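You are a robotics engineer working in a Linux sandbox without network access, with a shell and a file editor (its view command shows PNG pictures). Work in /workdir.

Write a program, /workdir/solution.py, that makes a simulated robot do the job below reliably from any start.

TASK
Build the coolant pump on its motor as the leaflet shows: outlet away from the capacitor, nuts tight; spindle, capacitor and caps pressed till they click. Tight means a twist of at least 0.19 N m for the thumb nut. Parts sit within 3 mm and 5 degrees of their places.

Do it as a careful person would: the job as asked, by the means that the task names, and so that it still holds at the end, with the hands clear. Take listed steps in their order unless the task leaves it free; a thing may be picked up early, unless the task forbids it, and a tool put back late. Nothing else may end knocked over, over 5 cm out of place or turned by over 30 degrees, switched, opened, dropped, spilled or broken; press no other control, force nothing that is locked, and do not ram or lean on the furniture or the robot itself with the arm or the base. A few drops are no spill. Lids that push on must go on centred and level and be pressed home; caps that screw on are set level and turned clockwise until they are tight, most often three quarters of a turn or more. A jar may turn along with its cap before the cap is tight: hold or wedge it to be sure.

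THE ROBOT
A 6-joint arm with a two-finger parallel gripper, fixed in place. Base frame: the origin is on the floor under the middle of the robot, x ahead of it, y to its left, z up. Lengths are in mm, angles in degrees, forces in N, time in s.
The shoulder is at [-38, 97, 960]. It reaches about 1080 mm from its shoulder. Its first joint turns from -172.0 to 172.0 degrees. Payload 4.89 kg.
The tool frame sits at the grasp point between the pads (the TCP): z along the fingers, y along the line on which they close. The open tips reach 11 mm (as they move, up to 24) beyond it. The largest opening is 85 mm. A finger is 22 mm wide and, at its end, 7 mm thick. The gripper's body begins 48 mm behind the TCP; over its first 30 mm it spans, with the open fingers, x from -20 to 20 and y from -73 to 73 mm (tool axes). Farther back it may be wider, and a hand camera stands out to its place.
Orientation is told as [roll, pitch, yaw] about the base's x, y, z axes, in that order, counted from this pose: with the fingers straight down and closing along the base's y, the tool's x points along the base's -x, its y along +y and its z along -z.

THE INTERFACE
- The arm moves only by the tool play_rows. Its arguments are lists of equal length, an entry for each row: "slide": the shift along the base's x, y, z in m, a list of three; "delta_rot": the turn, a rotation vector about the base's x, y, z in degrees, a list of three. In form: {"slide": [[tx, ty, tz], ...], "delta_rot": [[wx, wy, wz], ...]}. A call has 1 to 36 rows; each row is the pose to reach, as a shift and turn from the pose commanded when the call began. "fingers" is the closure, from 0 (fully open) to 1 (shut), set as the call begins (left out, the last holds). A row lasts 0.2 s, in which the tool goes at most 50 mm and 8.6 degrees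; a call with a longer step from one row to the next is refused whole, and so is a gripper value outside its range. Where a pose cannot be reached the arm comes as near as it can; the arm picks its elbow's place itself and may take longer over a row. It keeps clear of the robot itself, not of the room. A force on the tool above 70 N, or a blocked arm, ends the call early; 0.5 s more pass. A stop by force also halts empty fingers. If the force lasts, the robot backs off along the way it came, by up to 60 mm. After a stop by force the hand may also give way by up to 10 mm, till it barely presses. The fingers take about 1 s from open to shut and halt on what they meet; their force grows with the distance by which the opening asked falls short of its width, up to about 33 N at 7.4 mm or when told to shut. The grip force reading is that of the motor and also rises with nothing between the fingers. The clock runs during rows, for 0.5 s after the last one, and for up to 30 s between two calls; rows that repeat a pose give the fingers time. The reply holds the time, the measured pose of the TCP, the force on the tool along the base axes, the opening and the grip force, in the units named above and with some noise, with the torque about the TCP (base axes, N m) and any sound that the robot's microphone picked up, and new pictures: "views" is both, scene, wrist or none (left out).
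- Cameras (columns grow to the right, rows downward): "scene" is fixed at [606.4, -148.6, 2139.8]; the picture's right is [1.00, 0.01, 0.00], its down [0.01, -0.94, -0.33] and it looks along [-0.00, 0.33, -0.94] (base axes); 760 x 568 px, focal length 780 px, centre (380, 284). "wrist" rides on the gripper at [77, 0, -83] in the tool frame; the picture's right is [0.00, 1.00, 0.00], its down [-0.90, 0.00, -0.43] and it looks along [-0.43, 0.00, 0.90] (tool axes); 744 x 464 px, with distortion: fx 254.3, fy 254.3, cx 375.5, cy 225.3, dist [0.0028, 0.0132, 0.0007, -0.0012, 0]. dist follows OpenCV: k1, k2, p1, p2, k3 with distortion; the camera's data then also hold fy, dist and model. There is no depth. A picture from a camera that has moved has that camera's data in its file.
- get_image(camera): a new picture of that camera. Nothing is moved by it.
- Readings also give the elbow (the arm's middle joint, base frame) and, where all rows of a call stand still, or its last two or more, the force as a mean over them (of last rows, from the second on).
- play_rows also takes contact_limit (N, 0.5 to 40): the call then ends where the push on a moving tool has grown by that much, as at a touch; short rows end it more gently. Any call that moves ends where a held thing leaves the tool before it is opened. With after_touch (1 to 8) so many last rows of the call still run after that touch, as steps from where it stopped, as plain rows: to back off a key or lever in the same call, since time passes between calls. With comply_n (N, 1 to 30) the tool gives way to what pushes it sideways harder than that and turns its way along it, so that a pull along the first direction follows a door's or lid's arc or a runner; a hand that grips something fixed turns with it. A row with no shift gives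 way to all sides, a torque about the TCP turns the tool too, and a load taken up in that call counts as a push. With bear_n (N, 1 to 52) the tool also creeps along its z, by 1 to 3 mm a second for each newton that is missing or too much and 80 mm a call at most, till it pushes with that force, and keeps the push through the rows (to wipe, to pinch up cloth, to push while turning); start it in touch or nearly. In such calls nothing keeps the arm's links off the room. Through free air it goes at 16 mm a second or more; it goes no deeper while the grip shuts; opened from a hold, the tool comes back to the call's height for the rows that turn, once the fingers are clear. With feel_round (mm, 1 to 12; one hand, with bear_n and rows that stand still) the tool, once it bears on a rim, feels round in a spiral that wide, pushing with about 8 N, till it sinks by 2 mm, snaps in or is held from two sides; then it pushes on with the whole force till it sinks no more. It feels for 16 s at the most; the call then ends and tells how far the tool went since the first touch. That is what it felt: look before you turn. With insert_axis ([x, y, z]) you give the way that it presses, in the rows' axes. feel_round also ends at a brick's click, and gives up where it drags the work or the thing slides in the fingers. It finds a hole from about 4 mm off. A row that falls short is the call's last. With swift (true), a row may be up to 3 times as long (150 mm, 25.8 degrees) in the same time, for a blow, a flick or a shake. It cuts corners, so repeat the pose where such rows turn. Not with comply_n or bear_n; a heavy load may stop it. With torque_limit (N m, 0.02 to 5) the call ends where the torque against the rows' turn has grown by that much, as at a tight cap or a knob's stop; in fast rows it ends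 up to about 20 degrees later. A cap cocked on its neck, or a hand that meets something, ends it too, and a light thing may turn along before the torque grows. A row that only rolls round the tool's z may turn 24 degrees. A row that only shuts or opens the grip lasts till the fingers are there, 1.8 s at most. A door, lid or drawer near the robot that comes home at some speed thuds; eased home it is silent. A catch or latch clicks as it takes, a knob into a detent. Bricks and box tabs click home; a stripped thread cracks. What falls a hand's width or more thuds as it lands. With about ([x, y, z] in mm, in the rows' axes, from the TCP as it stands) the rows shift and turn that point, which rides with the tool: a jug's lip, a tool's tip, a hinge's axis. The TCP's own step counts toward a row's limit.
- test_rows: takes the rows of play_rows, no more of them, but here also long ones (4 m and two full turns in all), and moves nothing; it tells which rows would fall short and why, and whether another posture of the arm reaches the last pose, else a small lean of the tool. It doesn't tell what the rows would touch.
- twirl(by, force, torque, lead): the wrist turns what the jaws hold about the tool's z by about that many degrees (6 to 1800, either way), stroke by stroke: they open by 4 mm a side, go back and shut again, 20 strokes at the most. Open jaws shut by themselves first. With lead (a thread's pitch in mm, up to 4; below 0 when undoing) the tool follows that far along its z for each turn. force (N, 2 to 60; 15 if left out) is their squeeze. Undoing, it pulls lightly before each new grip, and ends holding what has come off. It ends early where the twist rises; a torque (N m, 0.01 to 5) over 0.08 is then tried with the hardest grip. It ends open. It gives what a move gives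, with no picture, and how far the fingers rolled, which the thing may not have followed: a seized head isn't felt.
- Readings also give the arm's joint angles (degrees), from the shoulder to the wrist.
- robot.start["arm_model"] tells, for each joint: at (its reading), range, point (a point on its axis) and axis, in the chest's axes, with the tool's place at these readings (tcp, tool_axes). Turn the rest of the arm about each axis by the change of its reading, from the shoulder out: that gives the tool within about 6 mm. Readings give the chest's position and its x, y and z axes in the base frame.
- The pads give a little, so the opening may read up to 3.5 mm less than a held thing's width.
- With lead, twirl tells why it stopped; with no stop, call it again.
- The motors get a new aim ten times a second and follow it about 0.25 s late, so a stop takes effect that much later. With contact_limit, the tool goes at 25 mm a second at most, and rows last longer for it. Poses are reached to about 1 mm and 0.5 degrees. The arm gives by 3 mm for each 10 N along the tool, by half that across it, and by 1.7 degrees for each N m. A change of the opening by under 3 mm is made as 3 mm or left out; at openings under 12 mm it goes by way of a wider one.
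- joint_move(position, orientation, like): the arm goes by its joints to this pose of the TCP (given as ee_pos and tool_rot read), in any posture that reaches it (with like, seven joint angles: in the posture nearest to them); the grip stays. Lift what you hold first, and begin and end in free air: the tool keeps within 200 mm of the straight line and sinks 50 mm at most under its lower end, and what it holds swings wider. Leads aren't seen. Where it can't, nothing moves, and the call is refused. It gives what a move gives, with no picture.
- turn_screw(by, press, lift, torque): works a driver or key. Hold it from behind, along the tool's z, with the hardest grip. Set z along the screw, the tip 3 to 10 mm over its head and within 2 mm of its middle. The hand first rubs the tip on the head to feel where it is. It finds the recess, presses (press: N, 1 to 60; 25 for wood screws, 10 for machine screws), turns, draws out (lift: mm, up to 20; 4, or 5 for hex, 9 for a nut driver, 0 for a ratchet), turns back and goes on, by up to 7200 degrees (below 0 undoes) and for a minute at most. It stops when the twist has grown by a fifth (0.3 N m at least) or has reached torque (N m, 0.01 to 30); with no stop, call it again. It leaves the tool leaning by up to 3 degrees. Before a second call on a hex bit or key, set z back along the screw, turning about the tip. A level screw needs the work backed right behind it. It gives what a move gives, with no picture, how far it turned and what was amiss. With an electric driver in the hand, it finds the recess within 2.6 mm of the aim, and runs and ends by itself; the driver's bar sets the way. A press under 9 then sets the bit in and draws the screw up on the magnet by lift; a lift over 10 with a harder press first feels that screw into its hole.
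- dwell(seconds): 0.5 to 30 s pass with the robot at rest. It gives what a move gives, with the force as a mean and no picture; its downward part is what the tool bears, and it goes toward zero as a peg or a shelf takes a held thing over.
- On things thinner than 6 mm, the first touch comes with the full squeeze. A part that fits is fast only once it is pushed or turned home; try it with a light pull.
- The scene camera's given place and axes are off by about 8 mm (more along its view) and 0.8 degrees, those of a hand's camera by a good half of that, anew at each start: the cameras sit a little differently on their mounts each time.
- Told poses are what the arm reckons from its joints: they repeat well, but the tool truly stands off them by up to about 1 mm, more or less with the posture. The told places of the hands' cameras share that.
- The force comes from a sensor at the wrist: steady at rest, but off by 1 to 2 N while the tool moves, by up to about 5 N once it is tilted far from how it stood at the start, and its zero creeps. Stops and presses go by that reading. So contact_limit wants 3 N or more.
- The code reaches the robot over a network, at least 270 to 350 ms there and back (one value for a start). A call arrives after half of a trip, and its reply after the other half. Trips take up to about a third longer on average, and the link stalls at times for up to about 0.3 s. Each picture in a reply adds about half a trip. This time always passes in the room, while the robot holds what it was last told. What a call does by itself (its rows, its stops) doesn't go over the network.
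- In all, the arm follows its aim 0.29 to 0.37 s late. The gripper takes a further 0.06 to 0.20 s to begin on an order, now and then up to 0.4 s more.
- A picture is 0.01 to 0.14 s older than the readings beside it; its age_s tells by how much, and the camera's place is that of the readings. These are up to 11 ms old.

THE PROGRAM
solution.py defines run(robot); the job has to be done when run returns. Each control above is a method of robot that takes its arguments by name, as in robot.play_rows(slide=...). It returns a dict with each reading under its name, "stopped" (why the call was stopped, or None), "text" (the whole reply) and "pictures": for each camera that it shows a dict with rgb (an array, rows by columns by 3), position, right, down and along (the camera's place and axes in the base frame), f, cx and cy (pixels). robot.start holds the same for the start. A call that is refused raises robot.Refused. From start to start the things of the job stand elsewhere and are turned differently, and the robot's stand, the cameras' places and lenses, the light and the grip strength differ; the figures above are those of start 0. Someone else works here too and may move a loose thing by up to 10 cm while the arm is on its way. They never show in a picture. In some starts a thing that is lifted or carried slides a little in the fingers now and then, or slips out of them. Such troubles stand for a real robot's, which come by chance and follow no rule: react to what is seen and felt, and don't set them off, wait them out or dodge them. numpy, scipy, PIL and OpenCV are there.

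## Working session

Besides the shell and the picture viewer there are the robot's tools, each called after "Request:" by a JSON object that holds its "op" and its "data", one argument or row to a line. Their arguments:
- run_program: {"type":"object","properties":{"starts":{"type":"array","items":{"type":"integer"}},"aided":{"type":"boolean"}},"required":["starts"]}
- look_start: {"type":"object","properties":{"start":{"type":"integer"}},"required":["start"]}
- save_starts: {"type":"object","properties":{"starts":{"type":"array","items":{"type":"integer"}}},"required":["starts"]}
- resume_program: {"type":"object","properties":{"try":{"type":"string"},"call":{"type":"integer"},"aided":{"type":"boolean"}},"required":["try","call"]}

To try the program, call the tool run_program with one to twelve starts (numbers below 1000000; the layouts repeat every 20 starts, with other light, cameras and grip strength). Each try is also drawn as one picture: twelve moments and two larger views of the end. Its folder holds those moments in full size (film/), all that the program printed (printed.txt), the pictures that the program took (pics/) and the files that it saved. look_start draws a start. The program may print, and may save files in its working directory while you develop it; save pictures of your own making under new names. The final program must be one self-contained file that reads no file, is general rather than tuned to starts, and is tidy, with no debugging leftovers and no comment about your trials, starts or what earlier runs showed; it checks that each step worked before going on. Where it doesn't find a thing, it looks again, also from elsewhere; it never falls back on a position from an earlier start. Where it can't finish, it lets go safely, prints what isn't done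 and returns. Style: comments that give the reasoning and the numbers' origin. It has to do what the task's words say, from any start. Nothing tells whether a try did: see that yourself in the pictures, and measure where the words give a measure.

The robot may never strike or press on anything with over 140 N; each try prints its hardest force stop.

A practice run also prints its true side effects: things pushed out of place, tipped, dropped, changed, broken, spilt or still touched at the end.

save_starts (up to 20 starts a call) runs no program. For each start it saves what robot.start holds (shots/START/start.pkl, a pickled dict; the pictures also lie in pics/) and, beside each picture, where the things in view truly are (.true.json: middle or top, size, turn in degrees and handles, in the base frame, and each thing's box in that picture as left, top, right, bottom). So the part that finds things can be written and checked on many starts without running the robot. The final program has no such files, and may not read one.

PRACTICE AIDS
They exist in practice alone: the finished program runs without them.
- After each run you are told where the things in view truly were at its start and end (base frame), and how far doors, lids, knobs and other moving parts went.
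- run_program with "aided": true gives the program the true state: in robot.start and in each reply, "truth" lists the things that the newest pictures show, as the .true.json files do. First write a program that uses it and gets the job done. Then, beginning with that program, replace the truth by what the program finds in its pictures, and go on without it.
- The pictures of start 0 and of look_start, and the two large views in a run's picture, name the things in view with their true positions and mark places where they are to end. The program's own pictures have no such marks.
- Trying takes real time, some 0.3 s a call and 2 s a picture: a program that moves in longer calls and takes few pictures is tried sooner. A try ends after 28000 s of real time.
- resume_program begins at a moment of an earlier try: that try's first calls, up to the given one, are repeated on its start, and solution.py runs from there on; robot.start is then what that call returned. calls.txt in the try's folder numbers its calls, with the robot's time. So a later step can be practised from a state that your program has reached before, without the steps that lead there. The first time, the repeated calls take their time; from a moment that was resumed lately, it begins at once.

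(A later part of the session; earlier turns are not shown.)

View /workdir/runs/040_start150/film.png

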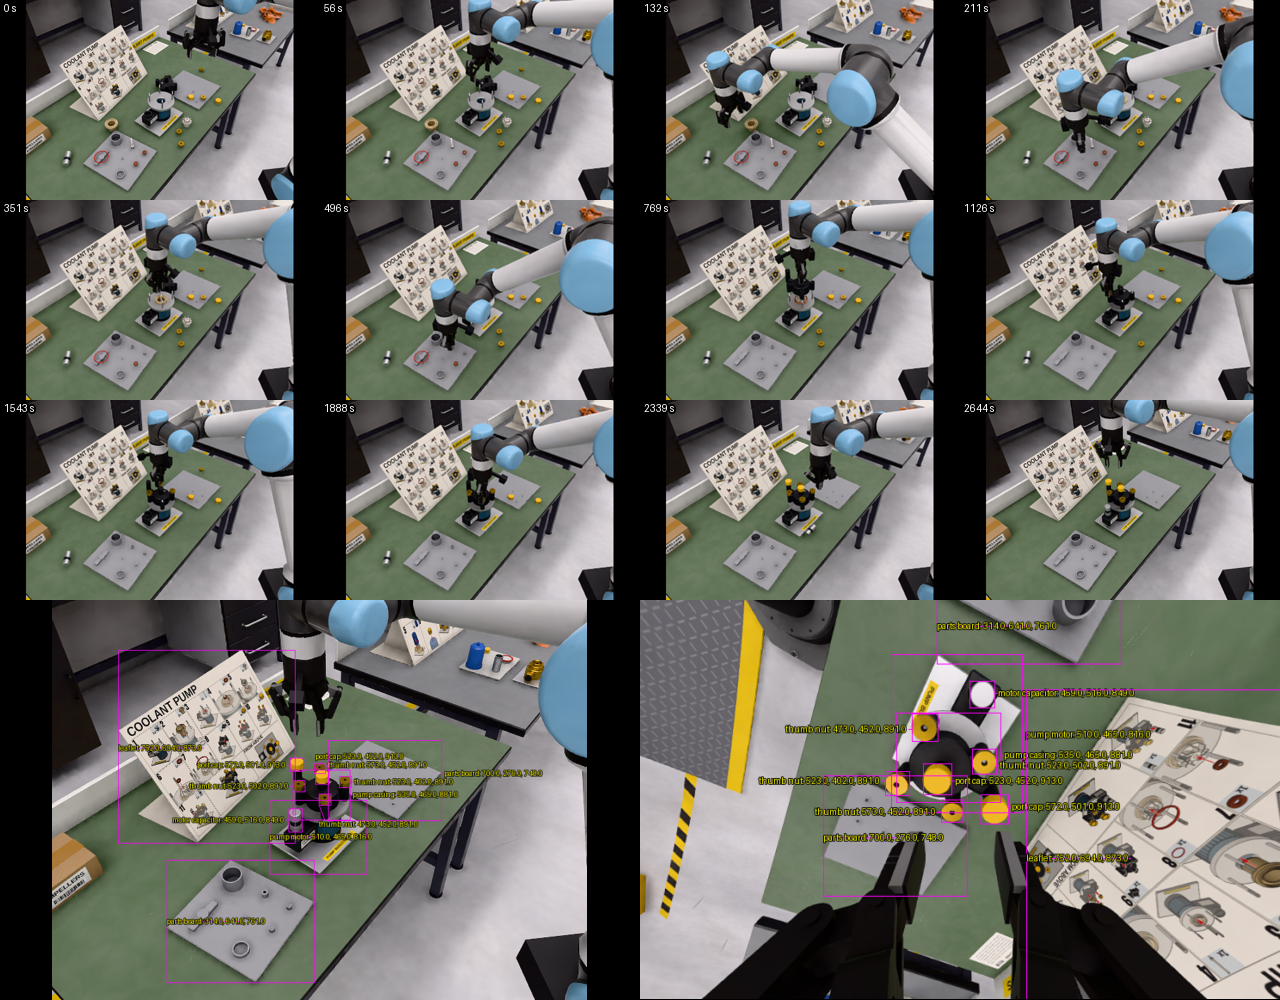

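```bash
cd /workdir && ls && wc -l src/*.py && cat src/e_bench.py
```

```text
__pycache__
all_truth.txt
bak
build.py
core.py
dev
pics
runs
shots
solution.py
src
start0
t0.py
t1.py
v
    23 src/a_head.py
   202 src/b_geom.py
   147 src/c_shapes.py
   300 src/d_vision.py
   362 src/e_bench.py
   209 src/f_arm.py
   227 src/g_scout.py
   366 src/h_handler.py
   331 src/i_job.py
  2167 total
# ---------------------------------------------------------------------------
# What stands where on the bench
# ---------------------------------------------------------------------------

SURVEY_HEIGHT = BENCH + 310     # of the TCP; the leaflet, the tallest thing, is 265 mm high
# Directions about 20 degrees apart in which a loose part's axis may point; refine does the rest.
AXES = [np.sin(np.radians(tilt)) * level(azimuth) + np.cos(np.radians(tilt)) * Z
        for tilt, count in ((0, 1), (180, 1), (90, 24), (28, 9), (53, 14), (73, 16), (107, 16), (127, 14), (152, 9))
        for azimuth in np.arange(count) * 360 / count]


def resting(shape, T, place):
    """The pose with T's orientation whose middle is over that place and whose lowest point is at its height."""
    T = pose(T[:3, :3], 0)
    return moved(T, place - np.r_[apply(T, shape.middle)[:2], apply(T, shape.hull)[:, 2].min()])


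def turned(shape, T, change):
    """The pose after a turn about the part's middle, given in its own frame."""
    return T @ shift(*shape.middle) @ change @ shift(*-shape.middle)


def nearest_views(views, place, others, count):
    """The views that see that place from nearest by."""
    probe = place + grid((-8, 8), (-8, 8), (0,))
    good = [view for view in views if view.shows(probe).all() and angle(view.eye - place, Z) < 65
            and not any(other.hides(probe, view.eye).all() for other in others)]
    return sorted(good, key=lambda view: norm(view.eye - place))[:count]


def own_colour(shape, T, views, others):
    """The share of the shape in the pictures that has its colour. The casing's outlet, which alone tells how it is
    turned, has to have that colour by itself too."""
    shares = []
    for solids in [shape.solids] + [OUTLET] * (shape is CASING):
        points, seen = shape.core[0], []
        points = apply(T, points[distance_to(solids, np.eye(4), points) < -0.3])
        points = points[::1 + len(points) // 300]
        for view in views:
            hidden = [other.hides(points, view.eye) for other in others]
            u, v = view.project(points[~np.any(hidden + [~view.shows(points)], 0)]).round().astype(int).T
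            seen.extend(view.colours[v, u])
        shares += [float(np.mean(np.isin(seen, shape.colours)))] if len(seen) > 5 else [] if shares else [0.0]
    return min(shares)


def suspects(colour, area, thickness):
    """The parts that a patch of that colour, area and half width can be. The casing covers 6500 square mm,
    the can 2600, the impeller and the capacitor 1400 each, a cap 600, a nut 500 and the spindle 350."""
    if thickness > 55 or (area > 4500 and colour != DARK):
        return []
    if colour == RED:
        return [WASHER, SEAL]
    if colour == YELLOW:
        return [NUT, CAP] * bool(thickness < 21) + [CAN] * bool(area > 800)
    if area > 3000 and colour == DARK:
        return [CASING]
    return [IMPELLER, CAPACITOR] * bool(area > 300) + [SPINDLE] * bool(thickness < 7)


class Bench:
    def __init__(self):
        self.outline = None         # of the mat
        self.pump = self.kit = self.leaflet = None
        self.boards, self.parts = [], []
        self.wanted = []            # the shapes of the parts that are not yet on the pump

    @property
    def large(self):
        return [thing for thing in (self.pump, self.leaflet) if thing] + self.boards

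    def others(self, *but):
        return [thing for thing in self.large + self.parts if thing not in but]

    def inside(self, xy):
        """How far the point lies inside the edge of the mat; as long as that is not seen, it may be anywhere."""
        return 0.0 if self.outline is None else cv2.pointPolygonTest(self.outline, (float(xy[0]), float(xy[1])), True)

    def heights(self, place, reach):
        """The heights at which the lowest point of a part may be that is within reach of that place: from the mat
        up to the top of whatever it may lie on or lean against there."""
        tops = [0.0]
        for thing in self.boards + [self.pump]:
            x, y, _ = apply(inverse(thing.pose), place)
            tops += [top for solid in thing.shape.solids for top in [solid.corners()[:, 2].max()]
                     if solid.distance(np.array([[x, y, top]]))[0] < reach]
        heights = BENCH + np.arange(0, max(tops) + 3, BOARD / 3)
        return heights[np.argsort(np.abs(heights - place[2]))[:1]] if place[2] - reach > heights[-1] else \
            heights[(heights > place[2] - reach) & (heights < place[2] + reach / 2)]

    def support(self, shape, T, others):
        """The gap between a part and what it may rest on (below 0 if it is inside something), and whether anything
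        props it up more than 6 mm over its lowest point. Other parts may be 3 mm off where they were seen."""
        P, depth = apply(T, shape.core[0]), shape.core[1]
        gaps = P[:, 2] - BENCH + depth
        for other in others:
            if (other.sure or other in self.large) and other.distance([apply(T, shape.middle)])[0] < shape.radius + 3:
                found = distance_to(other.shape.solids, other.pose, P) + depth
                gaps = np.minimum(gaps, found if other in self.large else np.minimum(found + 3, found.clip(0)))
        return gaps.min(), bool(np.any((gaps < 2.5) & (P[:, 2] + depth > P[:, 2].min() + 6)))

    # -- the large things --

    def find_mat(self, views):
        plan = Plan((0, 0), 1500, 8)
        weights = [plan.weight(view, view.free(), BENCH) for view in views]
        mat = sum(w * plan.lay(view, view.colours == MAT, BENCH) for view, w in zip(views, weights))
        labels, _ = ndimage.label(grown(grown(mat > 0.5 * sum(weights) + 1e-3, -1), 2))
        sizes = np.bincount(labels.ravel(), minlength=2)[1:]
        if sizes.max() * plan.cell ** 2 > 100 ** 2:
            cells = np.isin(labels, 1 + np.nonzero(sizes > 0.15 * sizes.max())[0])
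            self.outline = cv2.convexHull(plan.xy[grown(cells, -1)].astype(np.float32))

    def whole(self):
        """Centre and half width of a square that holds the mat."""
        low, high = self.outline.min(0)[0], self.outline.max(0)[0]
        return (low + high) / 2, float((high - low).max() / 2)

    def find_large(self, shape, views, centre, half, others, yaws=range(0, 360, 4), reach=6):
        """The best fit of a large thing in that square, as (share, pose)."""
        found = sweep(shape, views, [view.free(others) for view in views], centre, half, yaws, self.outline)
        tried, fits = [], []
        for _, T in found:
            if len(tried) < 5 and all(angle(T[:3, 0], A[:3, 0]) > 30 or norm(T[:3, 3] - A[:3, 3]) > 40 for A in tried):
                tried.append(T)
                near = sorted(views, key=lambda view: norm(view.eye - T[:3, 3]))[:5]
                T = refine(shape, T, near, (6, 6, 0, 0, 0, 3), (reach, 0.7 * reach, 3, 2, 1.5), others=others)
                fits.append((*match(shape, T, near, others), T))
        # The share alone would favour a pose at which most of the thing is hidden.
        share, _, T = max(fits, key=lambda fit: (max(fit[1], 0), fit[0]))
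        return share, T

    def find_pump(self, views, calibrate):
        """Look for it all over the mat. With calibrate, a first fit of the camera's mount is made on it."""
        known = self.pump or Thing(MOTOR, shift(z=BENCH))
        _, T = self.find_large(known.shape, views, *self.whole(), [])
        T[2, 3] = known.pose[2, 3]
        near = sorted(views, key=lambda view: norm(view.eye - T[:3, 3]))[:5]
        for _ in range(2 * calibrate):
            T = refine(known.shape, T, near, (8, 8, 0, 0, 0, 3), (8, 6, 4, 3, 2, 1.5, 1.5), calibrate=True)
        if match(known.shape, T, near)[0] < 0.25:
            raise Trouble("the motor is not seen")
        self.pump = Thing(known.shape, T, 1.0)

    def follow_pump(self, views, least=0.33):
        """Refine where the pump stands. Someone may have moved it by 100 mm, so it is sought that far."""
        pump, others = self.pump, self.others(self.pump)
        T = refine(pump.shape, pump.pose, views, (4, 4, 0, 0, 0, 2), (5, 4, 3, 2, 1.5, 1.5), others=others)
        share, _ = match(pump.shape, T, views, others)
        if share < least:
            share, T = self.find_large(pump.shape, views, T[:3, 3], 130, [], heading(T[:3, 0]) + span(60, 3))
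            T[2, 3] = pump.pose[2, 3]
        if share < least:
            raise Trouble("the pump is not where it was")
        pump.pose, pump.share = T, share

    def find_boards(self, views):
        self.boards, self.kit, self.leaflet = [], None, None
        for shape in (KIT_BOARD, BARE_BOARD):
            share, T = self.find_large(shape, views, *self.whole(), self.large)
            if share > 0.3:
                self.boards.append(Thing(shape, T, 1.0))
                self.kit = self.boards[-1] if shape is KIT_BOARD else self.kit

    def find_leaflet(self, views, base):
        """Its foot is the one long straight border of the mat that is left, away from the bench's own edges."""
        centre, half = self.whole()
        plan = Plan(centre, half, 16)
        inner = plan.xy[grown(plan.within(self.outline), -3)]
        inner = np.c_[inner, np.full(len(inner), BENCH)]
        masks = []
        for view in views:
            ahead = inner[apply(inverse(view.camera), inner)[:, 2] > 50]
            masks.append(filled(view.lens.frame.shape, view.project(ahead)) & view.free(self.large))
        facing = heading(centre - base[:2]) - 90
        _, T = sweep(LEAFLET, views, masks, centre, half, facing + span(60, 1.5), self.outline)[0]
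        self.leaflet = Thing(LEAFLET, refine(LEAFLET, T, views, (0, 4, 0, 0, 0, 1), frame=T[:3, :3]), 4.0)

    # -- the loose parts --

    def fit(self, shape, T, views, others):
        """Refine a part's pose; gives it as a thing that knows how well it fits. Wrong colours count against
        it, and so does floating over, or sinking into, its support by more than 2 mm."""
        T = refine(shape, T, views, (4, 4, 4, 10, 10, 10), others=others)
        if RED in shape.colours and lean(T) > 90:        # the washers and the seal are the same both ways up
            T = turned(shape, T, turn(180 * X))
        # A small part's lean hardly shows. With no prop it lies as it does on a plane: on one of its ends, or the
        # spindle on its collar and its top. That pose is taken unless it fits clearly worse.
        gap, propped = self.support(shape, T, others)
        rest = min([0, 180] + [93] * (shape is SPINDLE), key=lambda rest: abs(rest - lean(T)))
        if abs(rest - lean(T)) < 20:
            flat = turned(shape, T, turn(unit(np.cross(Z, T[:3, 2])) @ T[:3, :3] * (rest - lean(T))))
            flat = refine(shape, flat, views, (2, 2, 2, 0, 0, 2), (2, 1.5, 1.5), others=others)
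            flat_gap, _ = self.support(shape, flat, others)
            if shape.thin and abs(flat_gap) < 3:        # a thin part's height hardly shows either
                flat = moved(flat, (shape.hull[:, 2].min() - flat_gap) * Z)
                flat = refine(shape, flat, views, (2, 2, 0, 0, 0, 2), (2, 1.5), others=others)
            loss = match(shape, T, views, others)[0] - match(shape, flat, views, others)[0]
            if loss < (0.04 if propped else 0.12):
                T, gap = flat, flat_gap
        thing = Thing(shape, T, 1.0 if views[0].eye[2] < SURVEY_HEIGHT else 3.0)
        thing.share, thing.evidence = match(shape, T, views, others)
        due = 0.6 if shape is CAPACITOR else 0.85       # its bright sides mirror the mat
        wrong = due - own_colour(shape, T, views, others)
        thing.evidence -= shape.radius * len(views) * (6 * max(wrong, 0) + max(abs(gap) - 1 - thing.doubt, 0))
        return thing

    def identify(self, shapes, place, views, others, half=14, toppled=False):
        """Which of the shapes lies at that place, and how? None if none of them fits. The casing is broad and
        heavy, and is taken to stand on its foot unless toppled is given."""
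        views = nearest_views(views, place, others, 3)
        if not views or not shapes:
            return None
        others = [other for other in others if any(other.may_hide(place, 90, view.eye) for view in views)]
        step, found = norm(views[0].eye - place) / 170, []          # about a pixel and a half
        for shape in shapes:
            axes = AXES if shape.is_round or toppled else [Z]
            spins = [0] if shape.is_round else range(0, 360, 20 if toppled else 8)
            turns = [along(axis, 0) @ turn(spin * Z) for axis in axes for spin in spins]
            wide = span(max(half, shape.height / 2 * shape.is_round), 1.5 * step)
            heights, coarse = self.heights(place, shape.radius + half), []
            for slab in np.array_split(heights, np.ceil(len(heights) / 4)):
                poses = [resting(shape, T, np.r_[place[:2], slab.mean()]) for T in turns]
                coarse += search(shape, poses, grid(wide, wide, slab - slab.mean()), views[:2])
            coarse.sort(key=lambda entry: -entry[0])
            poses = list(itertools.islice((T for _, T in coarse if abs(self.support(shape, T, others)[0]) < 7), 8))
            # Edges draw a pose in from about 3 degrees off, so the turns are made finer twice.
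            for degrees, reach in ((7, 2), (2.5, 1)):
                changes = grid(*[(-degrees, 0, degrees)] * 2, (0,) if shape.is_round else (-degrees, 0, degrees))
                shifts = grid(*[span(reach * step, step)] * 2, span(reach * step, reach * step))
                best = [search(shape, [turned(shape, T, turn(w)) for w in changes], shifts, views, others)[0]
                        for T in poses]
                poses = [T for _, T in sorted(best, key=lambda entry: -entry[0])[:4]]
            fits = [self.fit(shape, T, views, others) for T in poses]
            # The best fit is refined further, together with the poses that look most like it.
            alike = [0 * X, 180 * X] if shape.is_round else [quarter * Z for quarter in (0, 90, 180, 270)]
            for _ in range(2 if fits else 0):
                T = max(fits, key=lambda thing: thing.evidence).pose
                fits += [self.fit(shape, turned(shape, T, turn(w)), views, others) for w in alike]
            found += [thing for thing in fits if thing.evidence > 0]
        return max(found, key=lambda thing: thing.evidence, default=None)

    def stock(self):
        """The small parts that are still wanted, in their places on the parts board."""
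        return [Thing(shape, self.kit.pose @ shift(*place), 2.0, stock=True)
                for shape, place in STOCK if self.kit and shape in self.wanted]

    def find_all(self, views, missing=None):
        """Find the loose parts anew. The small ones hardly show from afar, so all but a missing kind are taken to be
        in their places on the parts board until a close look says otherwise."""
        self.parts = [part for part in self.stock() if part.shape is not missing]
        self.find_parts(views, *self.whole())

    def confirm_stock(self, part, views):
        """Is the part in its place? It stands upright at a known height there, so only x and y are sought."""
        shape, others = part.shape, self.others(part)
        _, T = search(shape, [part.pose], grid(span(6, 0.7), span(6, 0.7), (0,)), views, others)[0]
        part.pose, part.doubt = refine(shape, T, views, (1, 1, 0, 0, 0, 0), (2, 1.5, 1.5), others=others), 1.0
        part.share, part.evidence = match(shape, part.pose, views, others)
        return part.share > 0.25 and own_colour(shape, part.pose, views, ()) > 0.4

    def unexplained(self, views, plan):
        """For each cell, whether most views show something on it that is not known, and the votes for its colour."""
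        votes, total = np.zeros((5, plan.count, plan.count)), 1e-3
        raised = np.zeros((plan.count, plan.count), bool)
        cells = np.c_[plan.xy.reshape(-1, 2), np.full(plan.count ** 2, BENCH + 5)]
        for board in self.boards:
            raised |= (distance_to(board.shape.solids[:1], board.pose, cells) < 0).reshape(raised.shape)
        for view in views:
            free = view.free([thing for thing in self.others() if thing not in self.boards])
            colours = view.colours.copy()
            for board in self.boards:
                free &= ~grown(view.outline(board.shape.solids[1:], board.pose), 3)
                # On a grey board, a grey part shows only by its edges.
                slab = board.shape.solids[0]
                face = view.outline([Box(slab.low + BOARD * Z, slab.high)], board.pose)
                edgy = grown(grown((view.edge_maps.max(0) > 130) & grown(face, -5), 4), -5)
                colours[grown(view.outline([slab], board.pose), 3) & (colours == GREY) & ~edgy] = MAT
            for z, cells in ((BENCH + 2, ~raised), (BENCH + BOARD + 2, raised)):
                weight = plan.weight(view, free, z) * cells
                total = total + weight
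                votes += [weight * plan.lay(view, colours == k, z) for k in range(5)]
        return votes[1:].sum(0) > 0.7 * total, votes

    def find_parts(self, views, centre, half):
        """Add whatever else lies in that square. What fits no part is kept as something to stay clear of."""
        plan = Plan(centre, half, 2.0)
        marked, votes = self.unexplained(views, plan)
        marked &= grown(plan.within(self.outline), -4)

        def explain(thing, margin):
            xy = plan.xy[marked]
            heights = np.arange(5, 60, 10) if thing in self.parts else (5,)
            distances = [thing.distance(np.c_[xy, np.full(len(xy), BENCH + z)]) for z in heights]
            marked[marked] = np.min(distances, 0) > margin

        for thing in self.others(*self.boards):
            explain(thing, 4)
        for _ in range(40):
            labels, _ = ndimage.label(marked, np.ones((3, 3)))
            sizes = np.bincount(labels.ravel(), minlength=2)[1:] * plan.cell ** 2
            if sizes.max() < 70:
                break
            blob = labels == 1 + sizes.argmax()
            depth = ndimage.distance_transform_edt(blob) * plan.cell
            colour = 1 + int(votes[1:, blob & (depth >= 0.5 * depth.max())].sum(1).argmax())
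            around = np.linalg.norm(plan.xy - plan.xy[np.unravel_index(depth.argmax(), depth.shape)], axis=2)
            patch = blob & (around < max(3 * depth.max(), 20 if colour == YELLOW else 62))
            shapes = [shape for shape in suspects(colour, patch.sum() * plan.cell ** 2, depth.max())
                      if self.wanted.count(shape) > sum(part.shape is shape for part in self.parts if part.stock)]
            middle = plan.xy[patch & (around < 30) if CASING in shapes else patch].mean(0)
            thing = self.identify(shapes, np.r_[middle, BENCH + 15], views, self.others())
            if thing:
                self.parts.append(thing)
                explain(thing, 3 + thing.shape.height / 5)      # the taller a thing, the more its patch is smeared
                marked &= around > 5
            else:
                if depth.max() > 7:
                    (x, y), radius = cv2.minEnclosingCircle(plan.xy[patch].astype(np.float32))
                    shape = Shape("something", [Ring(radius, 0, min(2 * radius, 65))], [colour])
                    self.parts.append(Thing(shape, shift(x, y, BENCH)))
                marked &= ~patch

    def comb(self, shape, views, centre, half, count):
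        """Colour misses a grey part on a grey board, one that mirrors the mat, and whatever lies on the pump. So
        this tries one shape at the places in that square where the pictures show the most edges of its colour that
        the large things do not account for. Gives the fits, the best first."""
        plan, tall = Plan(centre, half, 5.0), [self.pump, self.leaflet]
        sure = [part for part in self.parts if part.sure]
        mat = plan.xy[grown(plan.within(self.outline), -2)]
        high = apply(self.pump.pose, grid(span(130, 5), span(90, 5), np.arange(70, 200, 10)))
        places = np.vstack([np.c_[mat, np.full(len(mat), BENCH + z)] for z in (8, 28, 50)] + [high])
        gap = self.pump.distance(places)
        places = places[(gap > -3) & ((places[:, 2] < BENCH + 60) | (gap < shape.radius))]
        busy, total = np.zeros((2, len(places)))
        for view in views:
            edges = (view.edge_maps.max(0) > 130) & view.free([self.leaflet] + sure)
            edges &= grown(np.isin(view.colours, shape.colours), 1)
            for thing in self.boards + [self.pump]:
                for outline in (view.outline([solid], thing.pose) for solid in thing.shape.solids):
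                    edges &= ~grown(outline, 2) | grown(outline, -3)
            steep = unit(view.eye - places)[:, 2]
            seen = np.nonzero((steep > 0.5) & view.shows(places))[0]
            seen = seen[~np.any([thing.hides(places[seen], view.eye) for thing in tall], 0)]
            u, v = view.project(places[seen]).astype(int).T
            blurred = cv2.GaussianBlur(edges * 1.0, (0, 0), 1800 / (view.eye[2] - BENCH))
            busy[seen] += steep[seen] ** 3 * np.sqrt(blurred[v, u].clip(0))
            total[seen] += steep[seen] ** 3
        busy, fits = busy / (total + 0.3), []
        for _ in range(count):
            place = places[busy.argmax()]
            if busy.max() > 0.1:
                fits += filter(None, [self.identify([shape], place, views, self.large + sure, 18)])
            busy[np.linalg.norm((places - place) / (28, 28, 45), axis=1) < 1] = 0
        leads = []
        for thing in sorted(fits, key=lambda thing: -thing.evidence):
            near = [part for part in self.parts + leads if norm(part.middle - thing.middle) < shape.radius]
            if all(part.shape is not shape for part in near):
                leads.append(thing)
        return leads
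```

```bash
cd /workdir && cat src/g_scout.py && cat dev/pics.py
```

```text
# ---------------------------------------------------------------------------
# Moving about over the bench and looking at it
# ---------------------------------------------------------------------------

COMFORT = 12.0                  # a gap beyond which more room is of no use


def gaps(points, room, things):
    """How near the points come to the bench and to each solid of the things, less the room that they need."""
    found = [(points[:, 2] - room).min() - BENCH]
    for thing in things:
        near = np.linalg.norm(points - thing.middle, axis=1) - room < thing.shape.radius + thing.doubt + 2 * COMFORT
        if near.any():
            local = apply(inverse(thing.pose), points[near])
            found += [(solid.distance(local) - room[near]).min() - thing.doubt for solid in thing.shape.solids]
    return np.array(found)


def crowding(found):
    return float(np.sum(np.maximum(1 - found / COMFORT, 0) ** 2))


def uphill(T):
    """The steepest way up that runs along the pads."""
    return unit(Z - T[2, 1] * T[:3, 1])


class Scout:
    """Moves the hand in free air, and keeps the picture of the bench up to date."""

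    def __init__(self, robot):
        self.arm, self.bench = Arm(robot), Bench()
        self.lens = Lens(robot.start["pictures"]["wrist"])
        self.base = self.arm.kinematics.points[0] * (1, 1, 0)
        self.held = None            # the part in the hand; its pose is in the tool frame
        self.calibrated = False
        self.overview = None        # the pictures of the last survey, as long as nothing has been handled since

    def facing(self, place):
        """The yaw at which the last joint is in the middle of its range, and the camera on the robot's side."""
        return heading(place - self.base)

    def twist(self, T):
        """How far the tool's yaw is from that."""
        return abs(wrap(lean_and_yaw(T)[1] - self.facing(T[:3, 3])))

    def body(self, T, width, joints=None, loaded=True):
        """Points on the hand at pose T, on the links behind it and on what it holds, and the room that each needs."""
        points, room = hand_points(round(width))
        pieces = [(apply(T, points), room)]
        if joints is not None:
            pieces.append(self.arm.kinematics.links(joints))
        if self.held and loaded:
            pieces.append((apply(T @ self.held.pose, self.held.shape.hull), np.zeros(len(self.held.shape.hull))))
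        return np.vstack([p for p, _ in pieces]), np.concatenate([room for _, room in pieces])

    def clearance(self, T, width, things, loaded=True):
        """The gaps round the arm with the tool at T; one far below 0 if it does not reach there."""
        joints = self.arm.kinematics.solve(T)
        return np.array([-1e3]) if joints is None else gaps(*self.body(T, width, joints, loaded), things)

    @property
    def ceiling(self):
        """The level above which nothing is met that someone could have moved into the way."""
        return BENCH + self.bench.pump.shape.height + 20 if self.bench.leaflet else SURVEY_HEIGHT - 30

    def lowest(self, T):
        return self.body(T, self.arm.width)[0][:, 2].min()

    def ways_out(self, T, width):
        """The ways along the pads, the steepest first, by 45 mm of which the hand comes out from under the pump."""
        for way in (unit(uphill(T) - back * T[:3, 2]) for back in (0, 1, 9)):
            points, room = self.body(moved(T, 45 * way), width, loaded=False)
            if all(gaps(points + z * Z, room, [self.bench.pump]).min() > 3 for z in range(0, 125, 25)):
                yield way

    def way_out(self, T, width):
        return next(self.ways_out(T, width), uphill(T)) if self.bench.pump else uphill(T)

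    def lowered(self, rows, floor):
        """The rows of a way, let down towards the floor till the hand is 45 mm over the mat or 20 mm over a thing,
        with 30 mm more round the pump. The less a part falls if it slips out, the less far it rolls."""
        pump, heights = self.bench.pump, []
        things = self.bench.others(pump) + [Thing(pump.shape, pump.pose, 30.0)]
        for P, joints in rows:
            points, room = self.body(P, self.arm.width, joints)
            heights.append(P[2, 3])
            for z in np.arange(P[2, 3] - 10, floor, -10):
                found = gaps(points + (z - P[2, 3]) * Z, room, things)
                if found[0] < 45 or found.min() < 20 or not self.arm.reaches(moved(P, (z - P[2, 3]) * Z)):
                    break
                heights[-1] = z
        # Each row stays as high as its neighbours, so that the way between them is clear too.
        poses = [moved(P, min(z - P[2, 3], 0) * Z) for (P, _), z in zip(rows, ndimage.maximum_filter1d(heights, 3))]
        return [B for A, B in zip([self.arm.aim] + poses, poses[:-1]) if norm(A - B) > 0.05] + [rows[-1][0]]

    def goto(self, T, **last):
        """Go to a pose in free air: straight if it is near, else up, over everything and down.
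        Under the ceiling the hand goes slowly and stops at a touch."""
        arm, start, things = self.arm, self.arm.aim, self.bench.others()
        over = max(self.ceiling + P[2, 3] - self.lowest(P) for P in (start, T))
        ways = [[start, T]] if norm((T - start)[:2, 3]) < 130 and norm(turn_between(start, T)) < 20 else []
        ways += [[start, *(arm.within_reach(moved(P, max(over + more - P[2, 3], 0) * Z)) for P in (start, T)), T]
                 for more in (2, 50, 100)]
        for corners in ways:
            legs = arm.route([A for A, B in zip(corners, corners[1:]) if norm(A - B) > 0.01] + [T])
            if legs is not None:
                # The first leg leads away from whatever the hand is at, and only has to come no nearer to it.
                least = [min(gaps(*self.body(start, arm.width, arm.joints), things).min() - 1, 2)] + [2] * 2
                if all(gaps(*self.body(P, arm.width, q), things).min() > gap
                       for leg, gap in zip(legs, least) for P, q in leg):
                    break
        else:
            raise NoWay("there is no clear way for the arm")
        rows, fast, slow = sum(legs, []), [], []
        for P in self.lowered(rows, min(start[2, 3], T[2, 3])) if self.held and legs[1:] else [P for P, _ in rows]:
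            way = (P - (fast[-1] if fast else start))[:3, 3]
            rising = not self.held and way[2] > norm(way[:2]) - 1e-6 and P[2, 3] < over
            (fast if not slow and (rising or self.lowest(P) > self.ceiling - 15) else slow).append(P)
        if fast or not slow:
            arm.follow(fast or [T], last=None if slow else last)
        if slow and arm.follow(slow, last=last, contact_limit=10):
            raise Trouble("the hand touched something on its way")

    def retreat(self):
        """Draw the hand out of whatever it is at and, if it is empty, up to the ceiling."""
        arm = self.arm
        for way, most in ((self.way_out(arm.aim, arm.width), 45), (Z, 0 if self.held else np.inf)):
            rise = min(self.ceiling - self.lowest(arm.aim), most)
            if rise > 1 and arm.slide(arm.within_reach(moved(arm.aim, rise * way)), 5.0, contact_limit=15):
                raise Trouble("the hand touched something on its way up")

    def view(self):
        """The picture that came with the last reply."""
        view = View(self.arm.reply, self.lens)
        if self.held:
            view.held = Thing(self.held.shape, view.tool @ self.held.pose)
        return view

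    def look(self, T):
        self.goto(T, views="wrist")
        return self.view()

    def looks(self, poses):
        """Pictures from those of the poses to which there is a way."""
        views = []
        for T in poses:
            with contextlib.suppress(NoWay):
                views.append(self.look(T))
        return views

    def tour(self, radii=(480, 720), apart=22, height=SURVEY_HEIGHT):
        """Pictures from stations so many degrees apart on arcs about the robot, wherever the mat is under them."""
        first = self.facing(self.arm.aim[:3, 3])
        stations = [pointing_down(a, self.base + radius * level(a) + height * Z)
                    for a in first + span(110, apart) for radius in radii]
        stations, views = [T for T in stations if self.arm.reaches(T)], []
        margin = 50 if self.held else -50       # a part is not carried out over the floor
        while useful := [k for k, T in enumerate(stations) if self.bench.inside(T[:3, 3]) > margin]:
            views += self.looks([stations.pop(min(useful, key=lambda k: norm(stations[k] - self.arm.aim)))])
            if views and not self.bench.leaflet:        # the first tour also has to find the mat
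                if self.bench.outline is None:
                    self.lens.balance(views[-1:])
                self.bench.find_mat(views)
        if self.bench.outline is None or len(views) < 3:
            raise Trouble("the bench is not seen")
        return views

    def pump_views(self):
        """Pictures of the pump from six sides."""
        over = apply(self.bench.pump.pose, (self.bench.pump.shape.height + 56) * Z)
        poses = [shift(*over) @ turn((self.facing(over) + yaw) * Z) @ turn(tilt * Y) @ DOWN
                 for yaw, tilt in ((-95, 0), (-35, -25), (10, 25), (55, -25), (115, 0), (10, 0))]
        return self.looks(T for T in poses if self.clearance(T, self.arm.width, self.bench.large).min() > COMFORT)

    def calibrate(self):
        """Fit the camera's mount together with the motor's pose."""
        pump, mount = self.bench.pump, self.lens.mount
        for _ in range(3):
            over = apply(pump.pose, (STUD_TOP + 96) * Z)
            self.bench.follow_pump([self.look(pointing_down(self.facing(over), over))], least=0.2)
            views = self.pump_views()
            T = refine(pump.shape, pump.pose, views, (8, 8, 2, 0, 0, 3), (12, 10, 8, 6, 4, 3, 2, 1.5, 1.5),
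                       calibrate=True)
            # Each picture has to agree, or the motor was moved between two of them.
            if len(views) > 3 and min(match(pump.shape, T, [view])[0] for view in views) > 0.4:
                pump.pose, self.calibrated = T, True
                return
            self.lens.mount = mount
        raise Trouble("the camera could not be calibrated on the motor")

    def survey(self, missing):
        """Find everything anew; a part of the missing shape may be anywhere."""
        bench, views = self.bench, self.tour()
        bench.boards, bench.parts = [], []
        bench.find_pump(views, not self.calibrated)
        bench.find_boards(views)
        bench.find_leaflet(views, self.base)
        if not self.calibrated:
            self.calibrate()
            bench.find_mat(views)
            bench.find_boards(views)
            bench.find_leaflet(views, self.base)
        bench.find_all(views, missing)
        self.overview = views

    def close_views(self, thing, ends=False):
        """Three pictures of a thing from as near as there is room for: two from the sides, one from above it.
        With ends, the first two look at the ends of a lying thing, from 45 degrees."""
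        things, top = self.bench.others(), np.r_[thing.middle[:2], apply(thing.pose, thing.shape.hull)[:, 2].max()]
        probe, aside, choices = apply(thing.pose, thing.shape.hull[::7]), 135 if ends else 55, []
        for height, yaw in itertools.product(np.array((35, 70, 120, 180)) + thing.shape.radius, span(150, 30)):
            over = pointing_down(self.facing(top) + yaw, top)
            cost = height / 60 + abs(yaw) / 200 + 5 * ends * abs(over[:3, 0] @ thing.pose[:3, 2])
            if cost < min((c for c, _ in choices), default=np.inf):
                poses = []
                for offset in ((-35, -aside, -height), (-35, aside, -height), (0, 0, -height)):
                    wish = over @ shift(*offset)
                    poses.append(self.arm.within_reach(wish))
                    eye = (poses[-1] @ self.lens.mount)[:3, 3]
                    hidden = np.any([other.hides(probe, eye) for other in things if other is not thing], 0)
                    gap = self.clearance(poses[-1], self.arm.width, things).min()
                    cost += norm(wish - poses[-1]) / 60 + 3 * np.mean(hidden) + 100 * (gap < COMFORT)
                choices.append((cost, poses))
        return self.looks(min(choices, key=lambda choice: choice[0])[1])


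from dev.show import *
import json,os
def reply(d,n,width=20):
    j=json.load(open(f'runs/{d}/pics/{n:03d}_wrist.json')); j['rgb']=cv2.imread(f'runs/{d}/pics/{n:03d}_wrist.png')[:,:,::-1].copy()
    axes=Rotation.from_matrix(np.c_[j['right'],j['down'],j['along']]).as_matrix()@NOMINAL_MOUNT[:3,:3].T
    return dict(pictures={'wrist':j},gripper_width=width,ee_pos=np.array(j['position'])-axes@NOMINAL_MOUNT[:3,3])
def numbers(d): return sorted(int(f[:3]) for f in os.listdir(f'runs/{d}/pics') if f.endswith('_wrist.png'))
def calibrated(d):
    """lens and pump pose from the first pictures of a final run"""
    ns=numbers(d); R={n:reply(d,n,85) for n in ns[:24]}; lens=Lens(R[0]['pictures']['wrist'])
    tour=[View(r,lens) for n,r in R.items() if n and abs(r['ee_pos'][2]-1050)<2][:12]; lens.balance(tour[:1])
    b=Bench(); b.find_mat(tour); b.find_pump(tour,True)
    vs=[View(r,lens) for n,r in R.items() if norm(r['ee_pos']-apply(b.pump.pose,209*Z))<8]
    b.pump.pose=refine(MOTOR,b.pump.pose,vs,(8,8,2,0,0,3),(12,10,8,6,4,3,2,1.5,1.5),calibrate=True)
    return lens,b
if __name__=='__main__':
    d=sys.argv[1]; lens,b=calibrated(d); a,z=map(int,sys.argv[2:4]); c=apply(b.pump.pose,eval(sys.argv[4])); ims=[]
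    for n in numbers(d):
        if a<=n<=z:
            v=View(reply(d,n),lens)
            if norm((v.tool[:3,3]-c)[:2])<130: ims.append(crop(v,c,float(sys.argv[5]),300,label=n,gamma=.8))
    sheet(ims[:16])
```

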